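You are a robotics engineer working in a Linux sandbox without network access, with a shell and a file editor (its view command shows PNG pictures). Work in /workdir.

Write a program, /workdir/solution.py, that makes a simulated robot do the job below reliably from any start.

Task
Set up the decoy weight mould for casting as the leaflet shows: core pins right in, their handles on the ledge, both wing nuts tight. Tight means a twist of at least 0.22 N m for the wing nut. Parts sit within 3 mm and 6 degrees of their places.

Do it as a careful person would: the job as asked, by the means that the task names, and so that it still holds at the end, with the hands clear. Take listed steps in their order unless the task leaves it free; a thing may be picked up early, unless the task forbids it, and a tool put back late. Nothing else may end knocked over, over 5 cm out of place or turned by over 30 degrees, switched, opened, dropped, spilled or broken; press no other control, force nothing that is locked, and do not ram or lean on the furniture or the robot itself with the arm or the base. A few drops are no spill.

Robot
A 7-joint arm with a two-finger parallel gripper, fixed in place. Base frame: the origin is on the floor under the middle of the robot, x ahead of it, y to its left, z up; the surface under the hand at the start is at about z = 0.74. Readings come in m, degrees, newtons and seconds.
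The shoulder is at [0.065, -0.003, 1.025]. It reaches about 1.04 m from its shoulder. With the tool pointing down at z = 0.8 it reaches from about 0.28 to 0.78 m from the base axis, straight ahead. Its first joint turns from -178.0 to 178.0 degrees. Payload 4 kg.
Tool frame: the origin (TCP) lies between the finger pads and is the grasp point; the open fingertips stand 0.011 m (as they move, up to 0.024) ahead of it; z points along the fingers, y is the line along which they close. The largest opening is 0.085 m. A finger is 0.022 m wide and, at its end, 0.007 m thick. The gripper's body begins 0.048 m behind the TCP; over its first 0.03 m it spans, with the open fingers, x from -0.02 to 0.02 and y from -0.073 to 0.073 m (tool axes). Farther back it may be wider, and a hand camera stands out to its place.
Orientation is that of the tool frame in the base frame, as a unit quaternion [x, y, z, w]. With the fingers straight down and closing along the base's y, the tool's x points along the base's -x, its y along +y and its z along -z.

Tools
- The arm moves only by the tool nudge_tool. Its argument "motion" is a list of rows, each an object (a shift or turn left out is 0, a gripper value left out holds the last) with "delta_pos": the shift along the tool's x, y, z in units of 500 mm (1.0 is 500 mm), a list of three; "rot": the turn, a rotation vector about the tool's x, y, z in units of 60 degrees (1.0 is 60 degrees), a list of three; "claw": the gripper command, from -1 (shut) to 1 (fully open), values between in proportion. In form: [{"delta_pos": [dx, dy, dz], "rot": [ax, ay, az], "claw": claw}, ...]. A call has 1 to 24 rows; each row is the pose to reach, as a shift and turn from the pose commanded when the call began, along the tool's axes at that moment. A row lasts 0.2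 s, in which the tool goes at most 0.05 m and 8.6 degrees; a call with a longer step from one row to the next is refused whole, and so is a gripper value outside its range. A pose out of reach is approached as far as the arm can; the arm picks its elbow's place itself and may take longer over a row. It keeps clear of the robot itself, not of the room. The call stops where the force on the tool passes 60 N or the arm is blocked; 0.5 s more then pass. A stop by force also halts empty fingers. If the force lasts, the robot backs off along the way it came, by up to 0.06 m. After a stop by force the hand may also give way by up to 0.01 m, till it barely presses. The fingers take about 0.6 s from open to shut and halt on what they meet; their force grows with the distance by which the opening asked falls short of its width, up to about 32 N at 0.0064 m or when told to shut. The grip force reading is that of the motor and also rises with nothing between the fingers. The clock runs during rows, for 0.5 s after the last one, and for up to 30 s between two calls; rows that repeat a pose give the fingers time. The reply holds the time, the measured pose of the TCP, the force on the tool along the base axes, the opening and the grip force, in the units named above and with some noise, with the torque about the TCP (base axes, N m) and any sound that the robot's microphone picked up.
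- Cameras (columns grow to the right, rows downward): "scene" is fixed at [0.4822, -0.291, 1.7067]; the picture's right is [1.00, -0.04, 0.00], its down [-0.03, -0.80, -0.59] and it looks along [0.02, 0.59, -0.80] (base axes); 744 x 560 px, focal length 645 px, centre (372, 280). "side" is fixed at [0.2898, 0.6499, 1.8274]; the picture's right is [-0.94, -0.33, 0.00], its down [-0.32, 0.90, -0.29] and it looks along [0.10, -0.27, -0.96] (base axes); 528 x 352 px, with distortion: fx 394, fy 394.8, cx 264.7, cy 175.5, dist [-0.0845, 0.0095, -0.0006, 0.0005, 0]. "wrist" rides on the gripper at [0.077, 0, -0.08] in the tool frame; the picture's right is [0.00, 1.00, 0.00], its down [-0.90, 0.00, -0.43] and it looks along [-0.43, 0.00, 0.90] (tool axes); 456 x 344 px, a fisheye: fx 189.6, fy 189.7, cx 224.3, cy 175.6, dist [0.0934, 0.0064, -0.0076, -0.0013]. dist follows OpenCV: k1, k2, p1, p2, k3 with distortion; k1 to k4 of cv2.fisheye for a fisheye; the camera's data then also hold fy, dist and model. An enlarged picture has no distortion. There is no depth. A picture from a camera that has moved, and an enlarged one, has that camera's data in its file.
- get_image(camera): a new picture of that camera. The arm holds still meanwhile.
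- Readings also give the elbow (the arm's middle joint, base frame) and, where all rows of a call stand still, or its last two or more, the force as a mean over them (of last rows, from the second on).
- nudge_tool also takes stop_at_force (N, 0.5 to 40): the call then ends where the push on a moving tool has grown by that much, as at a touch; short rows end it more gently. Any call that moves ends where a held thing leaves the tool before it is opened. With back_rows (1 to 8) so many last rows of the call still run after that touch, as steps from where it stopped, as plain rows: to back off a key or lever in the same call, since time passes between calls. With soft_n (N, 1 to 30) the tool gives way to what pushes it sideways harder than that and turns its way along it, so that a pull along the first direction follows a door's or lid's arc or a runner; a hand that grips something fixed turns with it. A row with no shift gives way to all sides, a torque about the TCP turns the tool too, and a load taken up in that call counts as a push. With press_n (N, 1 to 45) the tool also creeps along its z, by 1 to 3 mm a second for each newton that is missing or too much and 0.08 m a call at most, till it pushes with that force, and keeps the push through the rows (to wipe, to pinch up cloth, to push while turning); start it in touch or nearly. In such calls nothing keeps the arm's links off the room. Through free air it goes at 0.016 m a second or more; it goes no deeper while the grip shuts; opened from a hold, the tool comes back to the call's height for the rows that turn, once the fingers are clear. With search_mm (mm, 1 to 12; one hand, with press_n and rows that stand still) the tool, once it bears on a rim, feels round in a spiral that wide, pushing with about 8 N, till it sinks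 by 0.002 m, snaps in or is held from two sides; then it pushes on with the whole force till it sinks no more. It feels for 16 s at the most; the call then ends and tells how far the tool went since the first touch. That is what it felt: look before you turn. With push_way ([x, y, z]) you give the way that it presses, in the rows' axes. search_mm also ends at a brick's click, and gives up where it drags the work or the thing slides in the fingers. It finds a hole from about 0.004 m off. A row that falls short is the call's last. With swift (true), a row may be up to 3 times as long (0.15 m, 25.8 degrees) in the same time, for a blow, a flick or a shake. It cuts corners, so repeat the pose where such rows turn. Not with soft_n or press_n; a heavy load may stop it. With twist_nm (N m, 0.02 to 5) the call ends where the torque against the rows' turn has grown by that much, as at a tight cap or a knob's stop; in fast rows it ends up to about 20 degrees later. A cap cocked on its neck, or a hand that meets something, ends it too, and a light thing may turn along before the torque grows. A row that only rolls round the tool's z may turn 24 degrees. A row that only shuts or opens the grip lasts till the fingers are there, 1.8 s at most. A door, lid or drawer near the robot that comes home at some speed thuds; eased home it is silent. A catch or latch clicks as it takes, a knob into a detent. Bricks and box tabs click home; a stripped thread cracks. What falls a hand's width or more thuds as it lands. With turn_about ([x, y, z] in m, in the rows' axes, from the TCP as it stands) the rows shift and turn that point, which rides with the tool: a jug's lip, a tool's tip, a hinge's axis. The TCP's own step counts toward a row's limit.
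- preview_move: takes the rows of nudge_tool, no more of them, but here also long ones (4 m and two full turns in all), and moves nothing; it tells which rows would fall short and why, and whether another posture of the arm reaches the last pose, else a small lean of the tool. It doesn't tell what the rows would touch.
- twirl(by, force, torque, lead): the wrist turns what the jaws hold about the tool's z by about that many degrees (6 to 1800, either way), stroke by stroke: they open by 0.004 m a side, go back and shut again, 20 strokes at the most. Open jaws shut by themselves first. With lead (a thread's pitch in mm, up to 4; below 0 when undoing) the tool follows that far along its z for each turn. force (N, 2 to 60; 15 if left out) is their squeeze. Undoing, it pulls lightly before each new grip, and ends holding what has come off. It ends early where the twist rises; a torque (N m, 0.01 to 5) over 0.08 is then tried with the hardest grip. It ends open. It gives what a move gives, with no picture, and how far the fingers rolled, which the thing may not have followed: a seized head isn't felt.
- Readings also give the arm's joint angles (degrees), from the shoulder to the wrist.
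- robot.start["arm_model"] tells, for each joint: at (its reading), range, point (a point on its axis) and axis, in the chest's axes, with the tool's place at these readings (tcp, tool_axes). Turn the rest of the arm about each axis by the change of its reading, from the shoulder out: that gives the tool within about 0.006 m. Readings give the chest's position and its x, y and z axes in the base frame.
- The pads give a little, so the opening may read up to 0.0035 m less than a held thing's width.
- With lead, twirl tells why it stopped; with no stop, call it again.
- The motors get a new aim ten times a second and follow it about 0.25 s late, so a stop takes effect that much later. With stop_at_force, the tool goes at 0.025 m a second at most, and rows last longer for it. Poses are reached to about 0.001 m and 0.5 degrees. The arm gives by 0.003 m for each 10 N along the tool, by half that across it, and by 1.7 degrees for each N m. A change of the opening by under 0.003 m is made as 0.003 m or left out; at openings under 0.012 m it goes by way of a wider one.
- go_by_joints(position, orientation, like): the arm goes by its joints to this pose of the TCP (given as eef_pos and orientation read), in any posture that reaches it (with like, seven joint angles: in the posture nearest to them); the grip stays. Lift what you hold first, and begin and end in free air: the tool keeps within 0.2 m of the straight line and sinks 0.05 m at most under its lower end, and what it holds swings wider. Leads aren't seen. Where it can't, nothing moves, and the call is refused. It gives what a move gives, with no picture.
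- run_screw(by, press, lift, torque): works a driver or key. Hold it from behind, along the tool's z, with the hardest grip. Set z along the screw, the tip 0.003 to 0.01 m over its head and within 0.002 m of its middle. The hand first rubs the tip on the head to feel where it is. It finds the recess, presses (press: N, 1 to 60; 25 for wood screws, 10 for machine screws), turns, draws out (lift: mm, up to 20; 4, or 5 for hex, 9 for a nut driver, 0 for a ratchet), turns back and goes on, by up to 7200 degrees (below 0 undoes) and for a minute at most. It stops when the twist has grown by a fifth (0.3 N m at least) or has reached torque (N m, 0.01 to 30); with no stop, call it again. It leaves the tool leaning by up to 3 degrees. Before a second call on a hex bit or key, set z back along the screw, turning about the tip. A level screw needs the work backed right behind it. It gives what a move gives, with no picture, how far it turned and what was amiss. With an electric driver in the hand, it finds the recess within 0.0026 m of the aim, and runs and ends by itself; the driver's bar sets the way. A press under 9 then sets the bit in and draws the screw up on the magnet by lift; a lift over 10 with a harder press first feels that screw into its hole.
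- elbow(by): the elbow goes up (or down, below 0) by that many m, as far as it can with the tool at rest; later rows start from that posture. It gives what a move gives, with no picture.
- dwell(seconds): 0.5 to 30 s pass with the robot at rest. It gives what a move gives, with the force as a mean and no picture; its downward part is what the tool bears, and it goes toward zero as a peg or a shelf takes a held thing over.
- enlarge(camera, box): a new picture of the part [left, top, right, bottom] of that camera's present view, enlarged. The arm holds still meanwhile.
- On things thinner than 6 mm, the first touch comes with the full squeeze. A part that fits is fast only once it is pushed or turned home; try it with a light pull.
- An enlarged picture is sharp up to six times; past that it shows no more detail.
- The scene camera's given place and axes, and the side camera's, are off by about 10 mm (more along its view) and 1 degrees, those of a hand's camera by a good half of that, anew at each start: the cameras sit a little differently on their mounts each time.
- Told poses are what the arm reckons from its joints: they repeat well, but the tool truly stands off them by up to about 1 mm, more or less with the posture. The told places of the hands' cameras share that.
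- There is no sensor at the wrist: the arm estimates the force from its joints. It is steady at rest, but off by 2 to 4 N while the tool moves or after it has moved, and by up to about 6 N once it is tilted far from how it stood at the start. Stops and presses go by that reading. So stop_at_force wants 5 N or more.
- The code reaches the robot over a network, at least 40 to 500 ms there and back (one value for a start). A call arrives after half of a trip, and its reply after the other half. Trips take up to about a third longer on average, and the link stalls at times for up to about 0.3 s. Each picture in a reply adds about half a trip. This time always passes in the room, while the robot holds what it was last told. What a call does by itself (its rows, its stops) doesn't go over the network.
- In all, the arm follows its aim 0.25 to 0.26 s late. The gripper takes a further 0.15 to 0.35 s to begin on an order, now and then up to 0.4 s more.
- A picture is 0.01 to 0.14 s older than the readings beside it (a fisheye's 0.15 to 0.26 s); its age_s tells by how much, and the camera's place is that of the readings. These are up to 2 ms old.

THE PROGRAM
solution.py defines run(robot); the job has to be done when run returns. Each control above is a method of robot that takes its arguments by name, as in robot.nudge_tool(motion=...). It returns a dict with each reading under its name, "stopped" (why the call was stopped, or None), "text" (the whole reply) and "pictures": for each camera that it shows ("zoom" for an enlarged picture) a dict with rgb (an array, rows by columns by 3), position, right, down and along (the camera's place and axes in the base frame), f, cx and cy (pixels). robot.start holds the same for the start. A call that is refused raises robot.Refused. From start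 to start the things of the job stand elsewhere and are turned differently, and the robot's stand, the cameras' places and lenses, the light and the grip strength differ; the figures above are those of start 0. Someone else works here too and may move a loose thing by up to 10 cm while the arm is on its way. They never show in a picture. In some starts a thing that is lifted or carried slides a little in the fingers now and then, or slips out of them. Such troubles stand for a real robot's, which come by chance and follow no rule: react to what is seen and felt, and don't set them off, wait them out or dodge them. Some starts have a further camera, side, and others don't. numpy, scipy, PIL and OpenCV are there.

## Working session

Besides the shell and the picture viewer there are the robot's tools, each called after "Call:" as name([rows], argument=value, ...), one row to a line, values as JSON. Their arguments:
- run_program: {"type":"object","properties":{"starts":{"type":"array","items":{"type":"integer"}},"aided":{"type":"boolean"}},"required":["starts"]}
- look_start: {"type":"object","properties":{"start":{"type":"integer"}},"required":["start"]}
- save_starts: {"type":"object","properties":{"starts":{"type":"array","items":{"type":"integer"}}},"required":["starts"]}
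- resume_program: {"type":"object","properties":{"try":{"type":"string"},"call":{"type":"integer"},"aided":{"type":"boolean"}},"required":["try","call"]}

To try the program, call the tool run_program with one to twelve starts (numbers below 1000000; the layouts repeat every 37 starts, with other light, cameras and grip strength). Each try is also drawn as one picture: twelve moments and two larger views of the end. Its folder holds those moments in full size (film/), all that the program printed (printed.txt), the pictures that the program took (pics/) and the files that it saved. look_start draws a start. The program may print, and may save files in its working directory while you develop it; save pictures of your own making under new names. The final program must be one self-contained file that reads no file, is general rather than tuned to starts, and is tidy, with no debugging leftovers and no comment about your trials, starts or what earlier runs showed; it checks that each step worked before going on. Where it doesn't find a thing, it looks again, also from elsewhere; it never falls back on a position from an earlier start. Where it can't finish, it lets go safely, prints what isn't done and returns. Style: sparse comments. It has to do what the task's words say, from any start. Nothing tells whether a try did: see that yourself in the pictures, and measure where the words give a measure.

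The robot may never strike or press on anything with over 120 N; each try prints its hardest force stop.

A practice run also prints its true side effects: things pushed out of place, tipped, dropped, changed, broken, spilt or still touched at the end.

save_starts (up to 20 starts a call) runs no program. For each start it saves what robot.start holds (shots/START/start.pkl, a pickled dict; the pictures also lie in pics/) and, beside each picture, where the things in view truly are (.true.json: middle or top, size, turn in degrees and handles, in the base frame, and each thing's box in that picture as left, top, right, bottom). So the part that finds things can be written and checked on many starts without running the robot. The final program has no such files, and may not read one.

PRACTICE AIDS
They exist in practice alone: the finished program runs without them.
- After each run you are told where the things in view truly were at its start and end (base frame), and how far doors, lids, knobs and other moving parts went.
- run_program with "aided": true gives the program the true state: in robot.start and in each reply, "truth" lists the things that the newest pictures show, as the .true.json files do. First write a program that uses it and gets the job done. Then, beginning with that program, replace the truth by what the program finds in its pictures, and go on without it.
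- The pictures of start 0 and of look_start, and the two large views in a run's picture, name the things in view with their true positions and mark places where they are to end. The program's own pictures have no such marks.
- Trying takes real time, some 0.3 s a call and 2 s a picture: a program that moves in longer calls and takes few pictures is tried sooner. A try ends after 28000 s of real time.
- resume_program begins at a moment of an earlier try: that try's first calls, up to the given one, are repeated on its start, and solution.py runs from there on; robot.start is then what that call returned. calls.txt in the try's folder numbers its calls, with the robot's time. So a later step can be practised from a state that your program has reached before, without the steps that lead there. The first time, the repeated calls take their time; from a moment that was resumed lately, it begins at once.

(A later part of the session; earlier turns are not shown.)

```bash
cd /workdir && cat src/g_cell.py
```

```text
class Cell:
    """The arm, and what it has seen of the bench."""

    def __init__(self, robot):
        self.arm = Arm(robot)
        self.bench = BENCH
        self.base = self.leaflet = self.grey = None
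        self.things = []
        self.held, self.hold, self.squeezed = None, None, 0.0
        self.spots = np.zeros((0, 3))

    def solids(self, but=None):
        return [solid for thing in self.things if thing not in (but, self.held) for solid in thing.shape()]

    def balls(self, *widths):
        """Spheres that fill the hand and what it holds."""
        balls = [hand_balls(width) for width in widths]
        if self.held is not None:
            balls += [solid.at(self.hold).balls() for solid in self.held.solids]
        return np.vstack(balls)

    def level(self, point, but=None):
        """The height of what lies under a point."""
        line = np.array([*point[:2], self.bench]) + np.arange(0, 0.05, 0.0005)[:, None] * EZ
        solids = [s for t in self.things if t is not but and isinstance(t, (Base, Block, Top)) for s in t.shape()]
        return max([self.bench] + [z for solid in solids for z in line[solid.distance(line) < 0, 2]])

    def travel(self, goal, width=None):
        """Goes to the pose by a free way, as low as is safe."""
        arm, solids = self.arm, self.solids()
        balls = self.balls(arm.width, width or arm.width)
        joint = arm.reply['joint angles'][6] * DEG
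        roll = joint + wrap(attitude(arm.pose)[1] - joint)
        ends = [arm.pose, goal]
        tight = clearance(ends, balls, solids, self.bench) - 0.001
        under = max(pose.p[2] - (pose(balls[:, :3])[:, 2] - balls[:, 3]).min() for pose in ends)
        best = -np.inf, None
        for rise, bow in sorted(itertools.product((0, 0.012, 0.024, 0.04, 0.07, 0.12), (0, 0.05, 0.1, 0.18, 0.28)), key=sum):
            poses = route(arm.pose, goal, roll, self.bench + 0.045 + under + rise, bow)
            fine = [between(a, b, t) for a, b in zip([arm.pose] + poses, poses) for t in (0.25, 0.5, 0.75, 1)]
            wanted = [min(0.012, *(t + 0.3 * apart(pose.p, end.p) for t, end in zip(tight, ends))) for pose in fine]
            gap = (clearance(fine, balls, solids, self.bench) - wanted).min()
            best = max(best, (gap, poses), key=lambda pair: pair[0])
            if gap >= 0:
                break
        dbg('travel gap', best[0], 'rise', rise, 'bow', bow)  #DBG
        if width is not None:
            arm.set_claw(width)
        arrived = arm.rows(best[1] + [goal])
        self.keep()
        if not arrived:
            raise Trouble('the arm was stopped on its way')

    def keep(self):
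        if self.held is not None and self.arm.width < self.squeezed - 0.003:
            raise Slipped(f'a {self.held.name} slipped out of the fingers')

    def viewpoint(self, point, distance, roll=0.0):
        """A free tool pose whose camera sees the point from about straight above, or None."""
        out, solids, balls = bearing(point - SHOULDER), self.solids(), self.balls(OPEN)
        sight = CAM_AT + distance * np.array([-np.sin(12 * DEG), 0, np.cos(12 * DEG)])
        options = itertools.product((0, 6, 12, 18, 24, 32, 40, 50, 60, -10, -20), (0, 30, -30, 60, -60, 90, -90))
        for lean, extra in sorted(options, key=lambda o: abs(o[0]) + abs(o[1]) / 2):
            R = downward(out + roll + extra * DEG, lean * DEG * np.cross(heading(out), EZ))
            pose = Pose(point - R @ sight, R)
            if (reachable(pose, REACH - 0.005) and abs(attitude(pose)[1]) < 160 * DEG
                    and clearance([pose], balls, solids, self.bench + 0.025)[0] > 0.015):
                return pose
        return None

    def view(self, point, distance, half, roll=0.0):
        for extra in (0, 0.03, 0.07):
            pose = self.viewpoint(point, distance + extra, roll)
            if pose is not None:
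                self.travel(pose, OPEN)
                return self.arm.look(point, half)
        return None

    def raise_elbow(self):
        """Takes the plain elbow-up posture, with the camera facing away from the robot."""
        arm = self.arm
        out = bearing(arm.pose.p - SHOULDER)
        goal = Pose(SHOULDER * [1, 1, 0] + 0.42 * heading(out) + (BENCH + 0.3) * EZ, downward(out))
        arm.read(arm.call('go_by_joints', position=goal.p.tolist(), like=[out / DEG, 15, 0, 85, 0, 80, 0],
                          orientation=Rotation.from_matrix(goal.R).as_quat().tolist()))

    def glimpses(self):
        """Wide views in which to seek the mould: by the fixed camera, then by the hand's from high up."""
        arm = self.arm
        height, width = arm.robot.start['pictures']['scene']['rgb'].shape[:2]
        yield View(arm.picture('scene', [0, 0, width, height]))
        start = bearing(arm.pose.p - SHOULDER)
        for step in (0, -35, 35, -70, 70):
            out = heading(start + step * DEG)
            self.travel(Pose(SHOULDER + 0.45 * out + 0.05 * EZ, downward(bearing(out), 20 * DEG * np.cross(out, EZ))))
            yield arm.look(SHOULDER * [1, 1, 0] + 0.62 * out + BENCH * EZ, 0.4)

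    def find_mould(self):
        self.raise_elbow()
        for view in self.glimpses():
            score, pose = spot_base(view, [0.3, 0, BENCH + FACE], 0.75, 0.005, np.arange(0, 360, 7.5) * DEG)
            dbg('base', score, pose.p)  #DBG
            if score < 0.3:
                continue
            base = self.base = Base(pose)
            base.pose, _ = fit_pose([view], base.outline, pose, [0.005, 0.005, 0, 0, 0, 0.08], (4, 3, 2, 2))
            score, foot = spot_leaflet(view, base.pose)
            foot = base.pose.inv() * foot if score > 0.2 else flat([0, 0.14, -FACE])
            self.leaflet = Leaflet(base.pose * foot)
            self.things = [base, self.leaflet]
            base.done = self.leaflet.done = True
            if self.calibrate(foot):
                return
        raise Trouble('the mould was not found')

    def calibrate(self, foot):
        """Finds the mould's pose and the hand camera's error from views of the mould and of the finger pads."""
        arm, base, guess, views, found = self.arm, self.base, self.base.pose, [], []
        sigma = np.array([0.005] * 3 + [0.01] * 3 + [0.05, 0.05, 0.002, 0.001, 0.001, 0.1])
        marks = base.outline(EZ)[::8, :3]

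        def misfit(x):
            for v in views:
                v.correct(x[:6])
            points = guess.nudged(x[6:])(marks)
            return np.concatenate([x / sigma] + [(v.px(points) - uv).ravel() for v, uv in zip(views, found)])

        def adopt(x):
            arm.fix, base.pose = x[:6], guess.nudged(x[6:])
            self.leaflet.pose, self.bench = base.pose * foot, base.pose.p[2] - FACE

        for distance, roll in ((0.25, 0), (0.19, -80), (0.19, 80), (0.17, 0)):
            view = self.view(base.pose.p, distance, 0.125 if views else 0.16, roll * DEG)
            if view is None:
                continue
            yaws = bearing(base.pose.R[:, 0]) + np.arange(-9, 10, 1.5) * DEG
            start = base.pose if views else spot_base(view, base.pose.p, 0.22, 0.002, yaws)[1]
            fits = [snap(view, base.outline, start.shifted(rise * EZ), [0.004, 0.004, 0.006, 0.01, 0.01, 0.02], 0.014)
                    for rise in (0, -0.007, 0.007)]
            pose, share = max(fits, key=lambda fit: fit[1])
            dbg('base view', [round(f[1], 2) for f in fits], pose.p)  #DBG
            if share > 0.5:
                views.append(view)
                found.append(view.px(pose(marks)))
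                x = least_squares(misfit, np.zeros(12), x_scale=sigma).x
                adopt(x)
            elif not views:
                return False
        if len(views) < 3:
            return False
        face = base.pose(frame(0.1, 0.021, 0, 0.01)[:, :3])
        self.grey = np.median(views[-1].sample(tones(views[-1]), views[-1].px(face)), 0)
        self.travel(self.viewpoint(base.pose([0, -0.1, 0]), 0.2) or arm.pose, 0.026)
        arm.grip(0.026)
        hand = arm.look(arm.pose([0.011, 0, 0.003]), 0.03)
        pads = placed(pads_outline(arm.width), hand.tool)
        shapes = [base.outline(base.pose.local(v.cam.p)) for v in views]

        def outlines(x):
            for v in views + [hand]:
                v.correct(x[:6])
            return [placed(s, guess.nudged(x[6:])) for s in shapes] + [pads]

        best = 0.5, x
        for rise in (0, -0.0015, 0.0015, -0.003, 0.003):
            start = x + np.r_[-rise * CAM_AXES[2], 0, 0, 0, 0, 0, rise, 0, 0, 0]
            y, _ = fit_edges(views + [hand], outlines, sigma, (6, 4, 3, 2, 2), start)
            offset, strength = hand.seek(*traced(hand, pads), 3)
            best = max(best, (np.mean((np.abs(offset) < 1.5) & (strength > 3)), y), key=lambda pair: pair[0])
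            dbg('fix', best[0], np.round(y * 1e3, 1))  #DBG
            if best[0] > 0.8:
                break
        adopt(best[1])
        return True

    def stations(self):
        """Points of the bench over which to look, in the order of a round that begins near the mould."""
        mould, order = self.base.pose, [self.arm.pose.p]
        points = mould([[x, y, -FACE] for y in (-0.16, 0.06, 0.28, -0.38) for x in np.arange(-3, 4) * 0.22])
        sheet = self.leaflet.pose.local(points)
        points = [p for p, q in zip(points, sheet) if 0.2 < apart(p, SHOULDER) < 1.05
                  and (q[1] < 0.02 or abs(q[0]) > Leaflet.half)]
        while points:
            points.sort(key=lambda p: apart(p, order[-1]) + 2 * max(apart(p, mould.p), 0.3)
                        + (abs(mould.local(p)[1] + 0.05) > 0.2))
            order.append(points.pop(0))
        return order[1:]

    def loose(self, kind):
        return [thing for thing in self.things if isinstance(thing, kind) and not thing.done]

    def missing(self, kind):
        return kind.count - sum(isinstance(thing, kind) and thing.done for thing in self.things)

    def scan(self, view, middle, half):
        """Brings the list of loose things up to date from a view; gives those that it shows."""
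        maps, eye, fresh = colours(view, self.grey), view.cam.p, []
        cover = fingers(view.tool, self.arm.width) + [s for thing in self.things if thing.done for s in thing.shape()]
        for kind in KINDS:
            found = []
            for index in range(len(kind.rests) if self.missing(kind) else 0):
                for thing in spot(view, maps, kind, index, self.bench, middle, 1.4 * half):
                    around = view.px(arc(thing.middle(), 1.3 * kind.size + 0.012, 24)[:, :3])
                    around = around[view.inside(around)]
                    if (len(around) >= 8 and view.sample(maps['wood'], around).mean() > 0.4
                            and not hidden(thing.middle(), eye, cover, 0.004)):
                        self.settle(thing, eye)
                        rate(thing, view, maps)
                        found.append(thing)
            for old in self.loose(kind):
                if view.inside(view.px(old.middle()), 45) and not hidden(old.middle(), eye, cover, 0.004):
                    old.score = 0
            for thing in sorted(found, key=lambda t: 0.1 * t.rest - t.score):
                twins = [t for t in self.loose(kind) if apart(t.middle(), thing.middle()) < max(0.018, 1.5 * kind.size)]
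                if thing.score < 1.15 or hidden(thing.middle(), eye, cover, 0.002) or any(t in fresh for t in twins):
                    continue
                if kind is not Block:
                    cover += thing.shape()
                if all(twin.score < thing.score for twin in twins):
                    self.things = [t for t in self.things if t not in twins] + [thing]
                    fresh.append(thing)
            self.things = [t for t in self.things if t.done or t.score]
        self.note_spots(view, maps['wood'], middle)
        dbg('scan', view.n, [(t.name, t.rest, np.round(t.parts, 2).tolist(), _err(self, t)) for t in fresh])  #DBG
        return fresh

    def note_spots(self, view, wood, middle):
        """Keeps the points within easy reach where the view shows bare bench all round."""
        grid = np.array([[*(np.round(middle[:2] / 0.03) + ij) * 0.03, self.bench]
                         for ij in itertools.product(range(-5, 6), repeat=2)])
        uv = view.px(grid[:, None] + circles((0.012, 0), (0.03, 0), (0.05, 0), n=12)[:, :3])
        bare = (view.sample(wood, uv) * view.inside(uv)).mean(1) > 0.93
        self.spots = np.unique(np.vstack([self.spots] + [p for p in grid[bare] if 0.36 < apart(p, SHOULDER) < 0.67]), axis=0)

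    def settle(self, thing, eye):
        """Slides a thing along its line of sight onto what it lies on."""
        if isinstance(thing, (Top, Block)):
            return
        rise = self.level(thing.middle()) - self.bench
        if rise and not thing.rest and isinstance(thing, (Pin, Cup)):
            rise -= 0.009
        sight = eye - thing.pose(thing.height * EZ)
        thing.pose = thing.pose.shifted(sight * rise / sight[2])

    def survey(self, kinds, near=()):
        """Looks over the bench, first at the points near, till enough things of these kinds are known."""
        for point in [*near, *self.stations()]:
            if all(sum(t.score > 1.35 for t in self.loose(kind)) >= self.missing(kind) for kind in kinds):
                return
            point = np.array([*point[:2], self.bench])
            view = self.view(point, 0.3, 0.15)
            if view is not None:
                self.scan(view, point, 0.15)

    def find(self, kind, near):
        """A loose thing of the kind, freshly seen from close above, and that view."""
        half = max(0.075, 2.2 * kind.size)
        for search in range(3):
            for attempt in range(6):
                if not self.loose(kind):
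                    break
                guess = min(self.loose(kind), key=lambda t: apart(t.middle(), near) - min(t.score, 1.35) * 5)
                near = guess.middle()
                self.things.remove(guess)
                view = self.view(near, max(0.18, 1.6 * half), half)
                seen = [t for t in self.scan(view, near, half) if isinstance(t, kind) and t.score > 1.25] if view else []
                for thing in seen:
                    if apart(thing.middle(), near) < 0.03:
                        return thing, view
                self.survey([kind], [near] + list(arc(near, 0.1, 4)[:, :3]))
            self.survey([kind], [near])
        raise Trouble(f'a {kind.name} was not found')
```

```bash
cd /workdir && cat src/e_arm.py src/f_room.py src/d_spot.py
```

```text
def fingertip(width):
    """How far the fingertips stand ahead of the TCP at this opening."""
    return np.sqrt(0.05715 ** 2 - (width / 2 - 0.0052) ** 2) - 0.0331


def wrist_of(pose):
    return pose.p - HAND * pose.R[:, 2]


def attitude(pose):
    """The tool's lean, and its roll from having the camera face away from the robot."""
    lean = swing(-EZ, pose.R[:, 2])
    return lean, wrap(bearing(turn(-lean) @ pose.R[:, 0]) - bearing(wrist_of(pose) - SHOULDER))


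def reachable(pose, reach=REACH):
    out = wrist_of(pose) - SHOULDER
    d = np.linalg.norm(out)
    if not 0.255 < d < reach or np.hypot(*out[:2]) < 0.17:
        return False
    droop = np.arccos((d * d + FOREARM ** 2 - UPPER_ARM ** 2) / (2 * d * FOREARM))
    forearm = turn(droop * unit(np.cross(EZ, out))) @ out / d
    return forearm @ pose.R[:, 2] > np.cos(112 * DEG)


class Arm:
    """Motion and pictures. Poses are in the frame in which the hand camera's place is told."""

    def __init__(self, robot):
        self.robot = robot
        self.lens = robot.start['pictures']['wrist']
        self.fix = np.zeros(6)
        self.bias, self.offsets = np.zeros(3), []
        self.read(robot.start)
        self.claw = 1.0 if self.width > 0.08 else -1.0
        self.note(View(self.lens))
        self.aim = self.pose

    def read(self, reply):
        self.reply = reply
        self.pose = Pose(np.array(reply['eef_pos']) - self.bias, Rotation.from_quat(reply['orientation']).as_matrix())
        self.width = reply['gripper_width']
        self.force = np.array(reply.get('mean force', reply['wrist_force']))
        self.twist = reply['ft_torque'][2]
        self.stopped = reply['stopped']
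        _STATE['t'] = reply['t']  #DBG
        return reply

    def note(self, view):
        self.offsets.append(np.array(self.reply['eef_pos']) - view.tool.p)
        self.bias = np.median(self.offsets, 0)
        self.pose = view.tool

    def call(self, name, **arguments):
        _STATE['calls'] += 1  #DBG
        self.last = getattr(self.robot, name)(**arguments); return self.last  #DBG
        return getattr(self.robot, name)(**arguments)

    def rows(self, poses, loaded=False, **options):
        """Runs through the poses; False if it was stopped. loaded: a touch may hold the arm off its last aim."""
        origin = self.aim if loaded else self.pose
        for first in range(0, len(poses), 24):
            steps = [origin.inv() * pose for pose in poses[first:first + 24]]
            motion = [{'delta_pos': (s.p / 0.5).tolist(), 'rot': (rotvec(s.R) / (60 * DEG)).tolist(),
                       'claw': self.claw} for s in steps]
            self.read(self.call('nudge_tool', motion=motion, **options))
            self.aim = origin = poses[first + len(steps) - 1]
            dbg('rows', len(steps), options or '', 'to', origin.p, 'err', np.round((self.pose.p - origin.p) * 1e3, 1), np.round(rotvec(self.pose.R @ origin.R.T) / DEG, 1), 'F', self.force, 'T', np.array(self.reply['ft_torque']), 'w', self.width, 'q', np.round(self.reply['joint angles']).astype(int)[[2, 3, 5, 6]], (self.stopped or '').split(';')[0], [l for l in self.reply['text'].split('\n') if not l.startswith(('t:', 'eef', 'orient', 'wrist_f', 'ft_', 'grip', 'joint', 'elbow', 'chest', 'mean', 'stop'))] or '')  #DBG
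            if self.stopped or 'press_n' in options:
                on_line = "row's line" in (self.stopped or '')
                self.aim = Pose([*origin.p[:2], self.pose.p[2]], self.pose.R) if on_line else self.pose
            if self.stopped:
                return False
        return True

    def line(self, goal, step=0.04, rest=0, **options):
        start = self.pose
        n = int(max(np.linalg.norm(goal.p - start.p) / step, np.linalg.norm(rotvec(goal.R @ start.R.T)) / (8 * DEG))) + 1
        return self.rows([between(start, goal, (i + 1) / n) for i in range(n)] + [goal] * rest, **options)

    def set_claw(self, width):
        self.claw = float(np.clip(2 * width / OPEN - 1, -1, 1))

    def grip(self, width):
        self.set_claw(width)
        self.rows([self.aim] * 3, loaded=True)

    def rise(self, by, step=0.01, **options):
        return self.line(self.pose.shifted(by * EZ), step, **options)

    def picture(self, camera, box):
        box = [int(round(float(b))) for b in box]
        return self.call('enlarge', camera=camera, box=box)['pictures']['zoom']

    def look(self, point, half):
        """An enlarged hand-camera view of about half (m) to each side of the point."""
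        q = (self.pose * Pose(CAM_AT, CAM_AXES) * Pose(self.fix[:3], turn(self.fix[3:]))).local(point)
        angle = np.arctan2(np.hypot(*q[:2]), q[2])
        radius = angle * (1 + sum(k * angle ** (2 * i + 2) for i, k in enumerate(self.lens['dist'])))
        centre = np.array([self.lens['cx'], self.lens['cy']]) + self.lens['f'] * radius * unit(q[:2])
        size = np.array(self.lens['rgb'].shape[1::-1])
        side = np.clip(self.lens['f'] * np.arctan2(half, np.linalg.norm(q)), 34, 150)
        centre = np.clip(centre, side, size - side)
        view = View(self.picture('wrist', np.r_[centre - side, centre + side]), self.fix)
        self.note(view)
        dbg_view(view, point=np.array(point), half=half, width=self.width)  #DBG
        return view
def hand_balls(width):
    """Spheres (x, y, z, radius) that fill the hand at this opening."""
    tip, y = fingertip(width), width / 2
    balls = [(0, 0, -0.075, 0.027), (-0.038, 0, -0.125, 0.024), (0.08, 0, -0.095, 0.027), (0, 0, -HAND, 0.06)]
    balls += [(0, 0, z, 0.04) for z in (-0.11, -0.15, -0.19, -0.24)]
    for s in (-1, 1):
        balls += [(x, s * (y + 0.0033), tip - z, 0.0033) for x in (-0.0078, 0, 0.0078) for z in (0.0033, 0.009)]
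        balls += [(x, s * (y + 0.006), tip - z, 0.006) for x in (-0.006, 0, 0.006) for z in (0.015, 0.025, 0.035)]
        balls += [(x, s * (y + 0.018), tip - 0.052, 0.014) for x in (-0.006, 0.006)]
        balls += [(0, s * 0.052, -0.065, 0.021), (0.058, s * 0.025, -0.16, 0.028)]
    return np.array(balls)


def fingers(tool, width):
    """The fingers as solids, for what they hide."""
    tip, y = fingertip(width), width / 2
    return [part.at(tool) for s in PAIR for part in (box(0.0115, 0.004, tip - 0.04, tip, (0, s * (y + 0.0035))),
                                                     box(0.0115, 0.007, tip - 0.04, tip - 0.01, (0, s * (y + 0.007))),
                                                     box(0.02, 0.018, -0.07, tip - 0.037, (0, s * (y + 0.016))))]


def clearance(poses, balls, solids, floor=-1.0):
    """The least gap, at each pose, between the spheres and the solids or the floor."""
    points = np.stack([pose(balls[:, :3]) for pose in poses])
    gap = points[..., 2] - floor
    for solid in solids:
        gap = np.minimum(gap, solid.distance(points))
    return (gap - balls[:, 3]).min(1)


def within_reach(pose):
    """The pose, moved towards or away from the robot just as far as the arm needs."""
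    out = wrist_of(pose) - SHOULDER
    r = np.hypot(*out[:2])
    limits = np.sqrt(np.maximum(np.array([0.265, REACH + 0.002]) ** 2 - out[2] ** 2, 0.18 ** 2))
    return pose.shifted((np.clip(r, *limits) - r) * heading(bearing(out)))


def route(start, goal, roll, height, bow):
    """Rows up to the height, round the robot with an inward bow, and down to the goal."""
    (lean0, _), (lean1, roll1) = attitude(start), attitude(goal)
    a, b = start.p - SHOULDER, goal.p - SHOULDER
    yaw0 = bearing(wrist_of(start) - SHOULDER) + roll
    yaw1 = yaw0 + roll1 - roll + wrap(bearing(wrist_of(goal) - SHOULDER) - bearing(wrist_of(start) - SHOULDER))
    low = [max(height, pose.p[2]) for pose in (start, goal)]

    def across(t):
        r = np.hypot(*a[:2]) * (1 - t) + np.hypot(*b[:2]) * t - bow * np.sin(np.pi * t) ** 0.5
        p = SHOULDER + r * heading(bearing(a) + t * wrap(bearing(b) - bearing(a)))
        p[2] = low[0] + t * (low[1] - low[0])
        return within_reach(Pose(p, downward(yaw0 + t * (yaw1 - yaw0), lean0 + t * (lean1 - lean0))))

    def rows_for(first, last, step=0.04):
        return max(np.linalg.norm(last.p - first.p) / step, np.linalg.norm(rotvec(last.R @ first.R.T)) / (8 * DEG))

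    t = np.linspace(0, 1, 25)
    samples = [across(x) for x in t]
    cost = np.cumsum([0] + [rows_for(p, q) + 1e-6 for p, q in zip(samples, samples[1:])])
    n = int(cost[-1] * 1.05) + 1
    corners = [across(x) for x in np.interp(np.linspace(0, cost[-1], n + 1), cost, t)] + [goal]
    poses = []
    for i, corner in enumerate(corners):
        last = poses[-1] if poses else start
        upright = i in (0, len(corners) - 1)
        count = rows_for(last, corner, 0.025 if upright else 0.042)
        if not upright or count > 0.1 or i:
            poses += [last] * bool(i and upright and count > 0.1)
            poses += [between(last, corner, k / int(count + 1)) for k in range(1, int(count + 2))]
            poses += [corner] * (i == 0)
    return poses
def tones(view):
    """Log brightness and two log colour ratios of a view."""
    r, g, b = cv2.split(np.log(cv2.GaussianBlur(view.rgb.astype(np.float32), (0, 0), 0.7) + 8))
    return cv2.merge([(r + g) / 2, r - g, g - b])


def rectangle(size, step, yaw, x0, x1, y0, y1):
    x, y = np.meshgrid(*[(np.arange(size) - size // 2) * step] * 2)
    u, v = x * np.cos(yaw) + y * np.sin(yaw), y * np.cos(yaw) - x * np.sin(yaw)
    inner = np.minimum(np.minimum(u - x0, x1 - u), np.minimum(v - y0, y1 - v))
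    return np.clip(inner / step + 0.5, 0, 1).astype(np.float32)


def spot_base(view, middle, half, step, yaws):
    """Best match of a bright bar on a dark plate on wood: score and the mould's pose."""
    plan = Plan(view, middle, half, step)
    tone = plan.of(tones(view))
    light, warm = tone[..., 0], tone[..., 1] + tone[..., 2]
    size, best = 2 * int(0.17 / step) + 1, (-np.inf, None)
    for yaw in yaws:
        bar = rectangle(size, step, yaw, -0.105, 0.105, -0.026, 0.026)
        plate = rectangle(size, step, yaw, -0.13, 0.13, -0.072, 0.041)
        around = rectangle(size, step, yaw, -0.145, 0.145, -0.087, 0.056)
        bar, plate, around = (m / m.sum() for m in (bar, plate - bar, around - plate))

        def mean(image, mask):
            return cv2.filter2D(image, -1, mask)

        score = np.minimum(mean(light, bar - plate), mean(light, around - plate) + 0.2)
        score = np.minimum(score, np.minimum(mean(warm, around - plate), mean(warm, around - bar))) + 0.3 * score
        score[mean(plan.seen.astype(np.float32), plate) < 0.8] = -9
        _, top, _, (column, row) = cv2.minMaxLoc(score)
        if top > best[0]:
            best = top, flat(plan.point(column, row), yaw)
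    return best


def pads_outline(width):
    tip, edges = fingertip(width), []
    for s in (-1, 1):
        y0, y1, z0, z1 = s * (width / 2 + 0.0015), s * (width / 2 + 0.00657), tip - 0.03755, tip - 0.0035
        edges += [segment([0.011, y, z0 + 0.001], [0.011, y, z1 - 0.001], 16) for y in (y0, y1)]
        edges += [segment([0.011, y0, z], [0.011, y1, z], 8)[1:-1] for z in (z0, z1)]
    return np.vstack(edges)


def spot_leaflet(view, mould):
    """The pose of the middle of the leaflet's foot, from its white margin."""
    tone = tones(view)
    white = cv2.GaussianBlur(np.clip(tone[..., 0] - tone[..., 1] - np.abs(tone[..., 2]), 4, 6), (0, 0), 1)

    def rim(inset):
        low, high = inset / 0.297 * Leaflet.slant, 0.7 * Leaflet.slant
        x = (Leaflet.half - inset) * EX
        return np.vstack([segment(low - x, low + x, 16), segment(low - x, high - x, 7), segment(low + x, high + x, 7)])

    x, y = np.meshgrid(np.arange(-0.3, 0.3, 0.008), np.arange(0.06, 0.42, 0.006))
    feet = mould(np.c_[x.ravel(), y.ravel(), np.full(x.size, -FACE)])
    best = -np.inf, None
    for yaw in bearing(mould.R[:, 0]) + np.arange(-45, 46, 2) * DEG:
        inner, outer = (view.sample(white, view.px(feet[:, None] + flat([0, 0, 0], yaw)(rim(d)[:, :3])))
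                        for d in (0.008, -0.008))
        score = np.minimum(inner - outer, 0.8).mean(1)
        if score.max() > best[0]:
            best = score.max(), flat(feet[score.argmax()], yaw)
    pose, _ = fit_pose([view], lambda eye: rim(0), best[1], [0.01, 0.01, 0, 0, 0, 0.03], (5, 4, 3, 2))
    return best[0], pose


def colours(view, grey):
    """How much each pixel has of each colour, from 0 to 1. grey is the tone of bare metal."""
    light, red, yellow = cv2.split(tones(view) - grey)
    wood = (np.abs(red - 0.27) < 0.08) & (np.abs(yellow - 0.44) < 0.1)
    light -= np.percentile(light[wood], 40) if wood.sum() > 100 else np.median(light)

    def over(value, limit, width):
        return np.clip((value - limit) / width + 0.5, 0, 1)

    tint = np.abs(red) + np.abs(yellow)
    maps = {'grey': over(-tint, -0.22, 0.2) * over(light, -1.3, 0.3),
            'steel': over(-tint, -0.42, 0.25) * over(light, -0.7, 0.3),
            'red': over(red, 0.62, 0.2) * over(0.55 * red - yellow, 0, 0.2),
            'copper': over(red, 0.43, 0.12) * over(yellow - 0.5 * red, 0, 0.2),
            'brass': over(yellow + 0.6 * np.clip(light, -1, 0.5) - red, 0.45, 0.14) * over(-red, -0.4, 0.1),
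            'pale': over(0.3 * light - red, -0.18, 0.08) * over(yellow, 0.22, 0.1) * over(-yellow, -0.55, 0.1),
            'wood': over(-np.abs(red - 0.26), -0.14, 0.05) * over(-np.abs(yellow - 0.5), -0.22, 0.05) * over(light, -0.9, 0.2)}
    return {**maps, **{'-' + name: 1 - image for name, image in maps.items()}}


def marked(view, maps, marks, pose, shifts, least=0.45):
    """The shifts of the pose at which the marks have their colours, and how well they do."""
    worst, total = np.ones(len(shifts)), np.zeros(len(shifts))
    for colour, points in marks:
        if not len(shifts):
            break
        uv = view.px(shifts[:, None] + pose(points[:, :3]))
        seen = view.inside(uv)
        share = (view.sample(maps[colour], uv) * seen).sum(1) / np.maximum(seen.sum(1), 0.6 * len(points))
        good = share >= least
        shifts, worst, total = shifts[good], np.minimum(worst, share)[good], (total + share)[good]
    return shifts, (worst + total / len(marks)) / 2


def spot(view, maps, kind, index, level, middle, half):
    """Things of a kind that, by their colours, lie in that way and at that level."""
    rest, period, marks = kind.rests[index]
    x, y = np.meshgrid(*[np.arange(-half, half, 0.003 if kind.size > 0.05 else 0.0012)] * 2)
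    grid = np.c_[x.ravel() + middle[0], y.ravel() + middle[1], np.full(x.size, level)]
    colour, points = marks[0]
    centre = rest(points[:, :3].mean(0))
    blur = int(np.clip(1.4 * kind.size * view.f / np.linalg.norm(view.cam.p - middle), 6, 40))
    near = cv2.blur(maps[colour], (blur, blur))
    uv = view.px(grid + centre[2] * EZ)
    seen = view.inside(uv, 4)
    column, row = uv[seen].astype(int).T
    places = grid[seen][near[row, column] > 0.15]
    found = []
    for yaw in np.arange(0, max(period, 1), 3 if kind in (Top, Block, Core) else 12) * DEG:
        pose = flat([0, 0, 0], yaw) * rest.shifted(-centre * [1, 1, 0])
        shifts, scores = marked(view, maps, marks, pose, places[::len(places) // 6000 + 1])
        found += [(score, *shift, yaw) for shift, score in zip(shifts, scores)]
    found, things = np.array(found).reshape(-1, 5), []
    while len(found) and len(things) < 10:
        best = found[found[:, 0].argmax()]
        close = np.hypot(*(found[:, 1:3] - best[1:3]).T) < max(1.3 * kind.size, 0.017)
        ties = found[close & (found[:, 0] > best[0] - 0.02)]
        turns = wrap(ties[:, 4] - best[4], max(period, 1) * DEG)
        pose = flat(ties[:, 1:4].mean(0), best[4] + turns[np.abs(turns) < 0.5].mean())
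        things.append(kind(pose * rest.shifted(-centre * [1, 1, 0]), index, best[0]))
        found = found[~close]
    return things


def hidden(point, eye, solids, margin):
    ray = point + np.linspace(0, 1, 80)[:, None] * (eye - point)
    return any(solid.distance(ray).min() < margin for solid in solids)


def rate(thing, view, maps):
    """Lays the thing on the view's edges and scores it by edges and colours."""
    turning = 0.06 if thing.rests[thing.rest][1] else 0
    thing.pose, share = snap(view, thing.outline, thing.pose, [0.002, 0.002, 0, 0, 0, turning], 0.003)
    _, score = marked(view, maps, thing.rests[thing.rest][2], thing.pose, np.zeros((1, 3)), 0)
    thing.score = score[0] + share
    thing.parts = score[0], share  #DBG
```

```bash
cd /workdir && cat src/b_view.py src/c_things.py
```

```text
class View:
    """An undistorted picture; fix corrects the camera's told pose."""

    def __init__(self, picture, fix=None):
        self.rgb = np.ascontiguousarray(picture['rgb'][..., :3], np.uint8)
        self.f = picture['f']
        self.c = np.array([picture['cx'], picture['cy']]) - 0.5
        self.p0 = np.array(picture['position'], float)
        self.R0 = Rotation.from_matrix(np.array([picture[k] for k in ('right', 'down', 'along')]).T).as_matrix()
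        self.tool = Pose(self.p0, self.R0) * Pose(CAM_AT, CAM_AXES).inv()
        self.edges = cv2.GaussianBlur(16 * np.sqrt(self.rgb.astype(np.float32) + 4), (0, 0), 0.8)
        self.correct(np.zeros(6) if fix is None else fix)

    def correct(self, fix):
        self.fix = fix
        self.cam = Pose(self.p0, self.R0) * Pose(fix[:3], turn(fix[3:6]))

    def px(self, points):
        q = self.cam.local(points)
        return q[..., :2] / np.maximum(q[..., 2:], 1e-3) * self.f + self.c

    def ray(self, uv):
        return unit(self.cam.R @ np.append((np.asarray(uv) - self.c) / self.f, 1))

    def hit(self, uv, z):
        d = self.ray(uv)
        return self.cam.p + d * (z - self.cam.p[2]) / min(d[2], -0.05)

    def inside(self, uv, margin=0):
        return ((uv >= margin) & (uv <= np.array(self.rgb.shape[1::-1]) - 1 - margin)).all(-1)

    def sample(self, image, uv):
        uv = np.clip(uv, -9999, 9999).astype(np.float32)
        grid = uv if uv.ndim == 3 else uv[:, None]
        out = cv2.remap(image, grid, None, cv2.INTER_LINEAR, borderMode=cv2.BORDER_REPLICATE)
        return out if uv.ndim == 3 else out[:, 0]

    def seek(self, uv, normal, span):
        """Offset along each normal to the strongest nearby edge, and its strength."""
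        t = np.arange(-span - 1, span + 1.01, 0.5)
        profile = self.sample(self.edges, uv[:, None] + t[None, :, None] * normal[:, None])
        slope = np.linalg.norm(profile[:, 2:] - profile[:, :-2], axis=2)
        t = t[1:-1]
        i = np.argmax((slope * np.exp(-0.5 * (t / span) ** 2))[:, 1:-1], 1) + 1
        a, b, c = (slope[np.arange(len(i)), i + k] for k in (-1, 0, 1))
        offset = t[i] + 0.5 * np.clip(0.5 * (a - c) / np.minimum(a - 2 * b + c, -1e-6), -1, 1)
        return offset, b * (self.inside(uv, 2) & (b >= a) & (b >= c))


class Plan:
    """A view as seen from straight above, true for things at the middle's height."""

    def __init__(self, view, middle, half, step):
        n = int(half / step)
        self.step, self.corner = step, np.array(middle) - [n * step, n * step, 0]
        x, y = np.meshgrid(np.arange(2 * n + 1), np.arange(2 * n + 1))
        self.view, self.uv = view, view.px(self.point(x, y))
        self.seen = view.inside(self.uv)

    def point(self, column, row):
        return self.corner + self.step * np.stack([column, row, 0 * row], -1)

    def of(self, image):
        return self.view.sample(image, self.uv)


# An outline is an array of rows: a point on an edge, then the edge's direction.
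def arc(centre, r, n=32, start=0.0, end=2 * np.pi, ry=None):
    a = start + (np.arange(n) + 0.5) / n * (end - start)
    ry = r if ry is None else ry
    return np.c_[centre + np.c_[r * np.cos(a), ry * np.sin(a), 0 * a], -r * np.sin(a), ry * np.cos(a), 0 * a]


def segment(a, b, n=12):
    a, b = np.array(a, float), np.array(b, float)
    return np.c_[a + np.outer((np.arange(n) + 0.5) / n, b - a), np.tile(b - a, (n, 1))]


def placed(outline, pose):
    return np.c_[pose(outline[:, :3]), outline[:, 3:] @ pose.R.T]


def traced(view, outline):
    uv = view.px(outline[:, :3])
    along = view.px(outline[:, :3] + 1e-3 * outline[:, 3:]) - uv
    along /= np.linalg.norm(along, axis=1, keepdims=True) + 1e-12
    return uv, np.c_[along[:, 1], -along[:, 0]]


def fit_edges(views, outlines, sigma, spans=(8, 6, 4, 3, 2, 2), start=None):
    """Finds x so that outlines(x), one per view, lie on edges. Gives x and the share that does."""
    sigma = np.array(sigma, float)
    x = np.zeros(len(sigma)) if start is None else np.array(start, float)
    free = np.nonzero(sigma)[0]
    for span in spans:
        traces = [traced(v, o) for v, o in zip(views, outlines(x))]
        found = [v.seek(uv, normal, span) for v, (uv, normal) in zip(views, traces)]
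        visible = np.concatenate([v.inside(uv, 2) for v, (uv, _) in zip(views, traces)])
        uv, normal = (np.vstack(a) for a in zip(*traces))
        offset, strength = (np.concatenate(a) for a in zip(*found))
        J = np.zeros((len(uv), len(free)))
        for column, i in enumerate(free):
            moved = np.vstack([v.px(o[:, :3]) for v, o in zip(views, outlines(x + 1e-5 * np.eye(len(x))[i]))])
            J[:, column] = ((moved - uv) * normal).sum(1) * sigma[i] / 1e-5
        trust, rest = np.clip(strength / 4 - 0.75, 0, 1), offset
        for k in range(6):
            w = trust / (1 + (rest / max(0.5, 0.5 * span * 0.7 ** k)) ** 2) ** 2
            step = np.linalg.solve(J.T @ (J * w[:, None]) + np.eye(len(free)),
                                   J.T @ (w * offset) - x[free] / sigma[free])
            rest = offset - J @ step
        x[free] += step * sigma[free]
    outlines(x)
    return x, float((trust * (np.abs(rest) < 1.2)).sum() / max(visible.sum(), 0.3 * len(visible)))


def fit_pose(views, outline, pose, sigma, spans=(8, 6, 4, 3, 2, 2)):
    """outline(eye) gives a thing's edges, in its own frame, as seen from the point eye."""
    shapes = [outline(pose.local(v.cam.p)) for v in views]
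    x, share = fit_edges(views, lambda x: [placed(s, pose.nudged(x)) for s in shapes], sigma, spans)
    return pose.nudged(x), share


def slide(view, outline, span):
    """The shift in pixels, up to span each way, that lays an outline best on edges."""
    uv, normal = traced(view, outline)
    gx, gy = (cv2.Sobel(view.edges, -1, *d, scale=0.125) for d in ((1, 0), (0, 1)))
    votes = np.zeros((2 * span + 1, 2 * span + 1), np.float32)
    for centre, (nx, ny) in zip(uv[view.inside(uv)], normal[view.inside(uv)]):
        a, b = (cv2.getRectSubPix(g[..., 1].copy(), votes.shape, tuple(centre)) for g in (gx, gy))
        votes += np.minimum(np.abs(a * nx + b * ny), 8)
    return np.array(cv2.minMaxLoc(cv2.GaussianBlur(votes, (0, 0), 1.5))[3]) - span


def snap(view, outline, pose, sigma, reach):
    """Like fit_pose, for a thing that may be as far as reach (m) from the pose, at the same height."""
    edges = placed(outline(pose.local(view.cam.p)), pose)
    if not len(edges):
        return pose, 0.0
    middle = edges[:, :3].mean(0)
    shift = slide(view, edges, int(reach * view.f / np.linalg.norm(middle - view.cam.p)) + 2)
    return fit_pose([view], outline, pose.shifted(view.hit(view.px(middle) + shift, middle[2]) - middle), sigma)
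class Solid:
    """A box, or with taper a cone's stump about z, whose radius grows by that much for each m of height."""

    def __init__(self, pose, half, taper=None):
        self.pose, self.half, self.taper = pose, np.array(half), taper

    def at(self, pose):
        return Solid(pose * self.pose, self.half, self.taper)

    def distance(self, points):
        q = self.pose.local(points)
        d = np.abs(q) - self.half
        if self.taper is not None:
            d[..., 0] = np.hypot(q[..., 0], q[..., 1]) - self.half[0] - self.taper * q[..., 2].clip(*self.half[2] * PAIR)
            d[..., 1] = -1
        return np.linalg.norm(np.maximum(d, 0), axis=-1) + np.minimum(d.max(-1), 0)

    def balls(self):
        """Spheres (x, y, z, radius) that fill it."""
        r = max(self.half.min(), 0.0025)
        steps = [np.linspace(r - h, h - r, int(2 * (h - r) / r + 1.9)) if h > r else [0] for h in self.half]
        centres = self.pose(list(itertools.product(*steps)))
        return np.c_[centres, np.full(len(centres), 1.15 * r)]

    def flanks(self, eye, n=8):
        """The two straight edges that a round solid shows to the eye."""
        e = self.pose.local(eye)
        cosine = (self.half[0] + self.taper * e[2]) / max(np.hypot(*e[:2]), 1e-6)
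        if abs(cosine) > 0.9:
            return np.zeros((0, 6))
        ends = [[(self.half[0] + self.taper * z) * heading(bearing(e) + a) + z * EZ for z in self.half[2] * PAIR]
                for a in np.arccos(cosine) * PAIR]
        return placed(np.vstack([segment(a, b, n) for a, b in ends]), self.pose)


def box(x, y, z0, z1, at=(0, 0)):
    return Solid(Pose([*at, (z0 + z1) / 2]), [x, y, (z1 - z0) / 2])


def cone(r0, r1, z0, z1, at=(0, 0)):
    return Solid(Pose([*at, (z0 + z1) / 2]), [(r0 + r1) / 2, (r0 + r1) / 2, (z1 - z0) / 2], (r1 - r0) / (z1 - z0))


def circles(*sizes, n=24):
    return np.vstack([arc(z * EZ, r, n) for r, z in sizes])


def polyline(corners, step):
    return np.vstack([segment(a, b, int(np.linalg.norm(np.subtract(b, a)) / step) + 1)
                      for a, b in zip(corners, corners[1:])])


def frame(x, y, z, step):
    return polyline([[x, y, z], [-x, y, z], [-x, -y, z], [x, -y, z], [x, y, z]], step)


def unhidden(edges, eye, solids):
    """The edges that no solid hides from the eye."""
    way = eye - edges[:, :3]
    way /= np.linalg.norm(way, axis=1, keepdims=True)
    rays = edges[:, None, :3] + way[:, None] * np.geomspace(0.001, 0.07, 22)[:, None]
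    free = np.ones(len(edges), bool)
    for solid in solids:
        free[free] = solid.distance(rays[free]).min(1) > -0.0002
    return edges[free]


def lying(height, tilt=90):
    return Pose(height * EZ, turn(tilt * DEG * EY))


class Thing:
    """A thing on the bench. Its origin lies under its middle as it stands upright.

    rests: the ways that it can lie, each with the angle after which it looks alike, and the marks that it
    then shows as (colour, points). holds: where the fingers take it, its width there, and how far the
    fingertips pass that point. places: where its kind goes on the mould, turned by any multiple of spin;
    entry: how far above its place it first meets the mould.
    """
    name, count, solids, rests, rims = '', 0, [], [], np.zeros((0, 6))
    round, axis, size, height, roll, sure = True, 0, 0.0, 0.0, 0.0, 0.35

    def __init__(self, pose, rest=0, score=0.0):
        self.pose, self.rest, self.score = pose, rest, score
        self.done = False

    def shape(self):
        return [solid.at(self.pose) for solid in self.solids]

    def middle(self):
        return self.pose(self.height / 2 * EZ)

    def outline(self, eye):
        flanks = [solid.flanks(eye) for solid in self.solids if solid.taper is not None]
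        return unhidden(np.vstack([self.rims] + flanks), eye, self.solids)


class Pin(Thing):
    name, count, size, height = 'guide pin', 2, 0.005, 0.032
    solids = [cone(0.0049, 0.0049, 0.0012, 0.0308)]
    rims = circles((0.0037, 0.032), (0.0049, 0.0308), (0.0049, 0.0012), (0.0037, 0))
    holds = 0.025 * EZ, 0.0098, 0.006
    places, spin, entry = PIN_HOLES - 0.016 * EZ, 15, 0.016
    rests = [(Pose([0, 0, 0]), 0, [('grey', circles((0.0022, 0.032), n=6)), ('-grey', circles((0.008, 0.032), n=12))]),
             (lying(0.0049), 180, [('grey', segment([-0.0049, 0, 0.003], [-0.0049, 0, 0.029], 10)),
                                   ('-grey', np.vstack([segment([0, 0, z], [0, 0, z + 0.006], 3) for z in (-0.01, 0.036)])),
                                   ('-grey', np.vstack([segment([0, y, 0], [0, y, 0.032], 5) for y in 0.009 * PAIR]))])]


class Core(Thing):
    name, count, size, height, round, axis = 'core pin', 4, 0.02, 0.016, False, 1
    solids = [box(0.008, 0.018, 0.002, 0.014), box(0.006, 0.016, 0, 0.016),
              cone(0.0025, 0.0025, 0.018, 0.073).at(Pose(0.008 * EZ, turn(-90 * DEG * EX)))]
    rims = np.vstack([frame(0.006, 0.016, 0.016, 0.003), frame(0.008, 0.018, 0.014, 0.003), frame(0.008, 0.018, 0.002, 0.003)])
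    holds = 0.008 * EZ, 0.016, 0.005
    places, spin, entry, sure = CAVITIES + [0, -0.0447, -0.008], 360, 0.008, 0.5
    rests = [(Pose([0, 0, 0]), 360, [('red', frame(0.005, 0.015, 0.015, 0.005)), ('-red', frame(0.013, 0.023, 0.01, 0.008)),
                                     ('steel', segment([0, 0.024, 0.009], [0, 0.068, 0.009]))])]


class Top(Thing):
    name, count, size, height, round = 'mould top', 1, 0.06, TOP_THICK, False
    solids = [box(0.105, 0.026, 0, TOP_THICK)]
    rims = np.vstack([frame(0.1046, 0.0257, TOP_THICK, 0.006)]
                     + [arc(hole + TOP_THICK * EZ, r, 20) for holes, r in
                        ((PIN_HOLES, 0.0053), (STUDS, 0.0047), (CAVITIES, 0.0062)) for hole in holes])
    holds = 0.017 * EZ, 0.052, 0.006
    places, spin, entry = np.zeros((1, 3)), 180, STUD_TOP
    rests = [(Pose([0, 0, 0]), 180, [('grey', frame(0.101, 0.022, TOP_THICK, 0.015)),
                                     ('-grey', frame(0.11, 0.031, TOP_THICK, 0.015))])]


class Collar(Thing):
    name, count, size, height = 'brass collar', 2, 0.011, 0.008
    solids = [cone(0.011, 0.011, 0.0004, 0.0076)]
    rims = circles((0.0052, 0.008), (0.0108, 0.0078), (0.011, 0.0004), n=32)
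    holds = 0.004 * EZ, 0.022, 0.003
    places, spin, entry = STUDS + TOP_THICK * EZ, 15, STUD_TOP - TOP_THICK
    rests = [(Pose([0, 0, 0]), 0, [('brass', circles((0.0082, 0.008), n=12)), ('-brass', circles((0.016, 0.005), n=12))])]


class Nut(Thing):
    name, count, size, height, round = 'wing nut', 2, 0.018, 0.02, False
    solids = [cone(0.0085, 0.007, 0, 0.012), box(0.0155, 0.002, 0.006, 0.0115)] + [
        box(0.003, 0.001, 0.013, 0.019, (x, 0)) for x in 0.0165 * PAIR]
    wing = [(0.008, 0.0037), (0.0155, 0.0065), (0.0196, 0.014), (0.0183, 0.0193), (0.014, 0.02), (0.0075, 0.0123)]
    rims = circles((0.007, 0.012), (0.00425, 0.012), (0.0085, 0))
    holds = 0.006 * EZ, 0.016, 0.0045
    places, spin, entry, roll, sure = STUDS + 0.03 * EZ, 15, STUD_TOP - 0.03, 80 * DEG, 0.28
    rests = [(Pose([0, 0, 0]), 180, [('steel', circles((0.0056, 0.012), n=10)), ('-steel', circles((0.0015, 0.012), n=3)),
                                     ('-steel', np.vstack([arc(0.012 * EZ, 0.012, 4, a, a + 2) for a in (0.57, 3.71)])),
                                     ('steel', np.array([[x, 0, 0.0197] for x in (-0.017, -0.015, 0.015, 0.017)]))])]

    def outline(self, eye):
        wings = [polyline([[s * r, y, z] for r, z in self.wing[first:]], 0.002) for s in PAIR
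                 for y, first in ((np.sign(eye[1]) * 0.0019, 0), (-np.sign(eye[1]) * 0.0017, 2))]
        return np.vstack([Thing.outline(self, eye), unhidden(np.vstack(wings), eye, self.solids[:1])])


class Cup(Thing):
    name, count, size, height = 'pouring cup', 4, 0.013, 0.03
    solids = [cone(0.0058, 0.0058, 0, 0.008), cone(0.011, 0.0131, 0.008, 0.03)]
    rims = circles((0.0131, 0.03), (0.0111, 0.03), (0.011, 0.008), (0.0058, 0), n=32)
    holds = 0.024 * EZ, 0.0255, 0.007
    places, spin, entry = CAVITIES + 0.0135 * EZ, 15, 0.0085
    rests = [(Pose([0, 0, 0]), 0, [('copper', circles((0.005, 0.03), (0.0105, 0.03), n=12)),
                                   ('-copper', circles((0.017, 0.027), n=16))]),
             (lying(0.0103, 84.5), 360, [('copper', np.array([[0, y, z] for y in (-0.008, 0, 0.008) for z in (0.011, 0.019, 0.027)])),
                                         ('copper', segment([0, -0.005, 0.002], [0, 0.005, 0.002], 3)),
                                         ('-copper', np.array([[0, y, z] for y in 0.012 * PAIR for z in (0, 0.002)])),
                                         ('-copper', np.vstack([segment([0, y, 0.01], [0, y, 0.03], 3) for y in 0.017 * PAIR]))])]


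class Block(Thing):
    name, count, size, height, round = 'pin block', 1, 0.06, 0.013, False
    solids = [box(0.1, 0.0425, 0, 0.013)]
    rims = frame(0.1, 0.0425, 0.013, 0.006)
    rests = [(Pose([0, 0, 0]), 180, [('pale', frame(0.096, 0.038, 0.013, 0.015)), ('-pale', frame(0.105, 0.047, 0.013, 0.015))])]


class Base(Thing):
    """The mould's lower half; its origin is the middle of its face."""
    solids = [box(0.13, 0.0565, -FACE, -0.018, (0, -0.0155)), box(0.105, 0.026, -0.018, 0),
              box(0.066, 0.0195, -0.018, -0.008, (0, -0.0465))] + [cone(0.004, 0.004, 0, STUD_TOP, s[:2]) for s in STUDS]
    rims = np.vstack([arc(hole, 0.0051, 24) for hole in PIN_HOLES] + [arc(s + STUD_TOP * EZ, 0.003, 16) for s in STUDS]
                     + [arc([x, y, -0.0165], 0.00435, 12) for x in 0.119 * PAIR for y in (-0.061, 0.033)]
                     + [arc(c, r, 8, -1.1, 1.1, 0.017) for c in CAVITIES for r in 0.011 * PAIR])

    def outline(self, eye):
        edges = [self.rims]
        for s in PAIR:
            if s * eye[0] < 0.09:
                edges += [segment([s * 0.1046, -0.023, 0], [s * 0.1046, 0.023, 0], 10),
                          segment([s * 0.13, -0.068, -0.0194], [s * 0.13, 0.037, -0.0194], 10)]
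            if s * eye[1] < 0.015:
                edges += [segment([-0.1, s * 0.0257, 0], [0.1, s * 0.0257, 0], 30)]
        return np.vstack(edges)


class Leaflet(Thing):
    """Its origin is the middle of its foot."""
    half, slant = 0.21, 0.297 * np.array([0, np.sin(30 * DEG), np.cos(30 * DEG)])
    solids = [Solid(Pose(slant / 2, turn(-30 * DEG * EX)) * Pose([0, 0.03, 0]), [0.215, 0.034, 0.152]),
              box(0.215, 0.11, -0.005, 0.005, (0, 0.11))]


KINDS = Top, Block, Core, Cup, Collar, Nut, Pin
```

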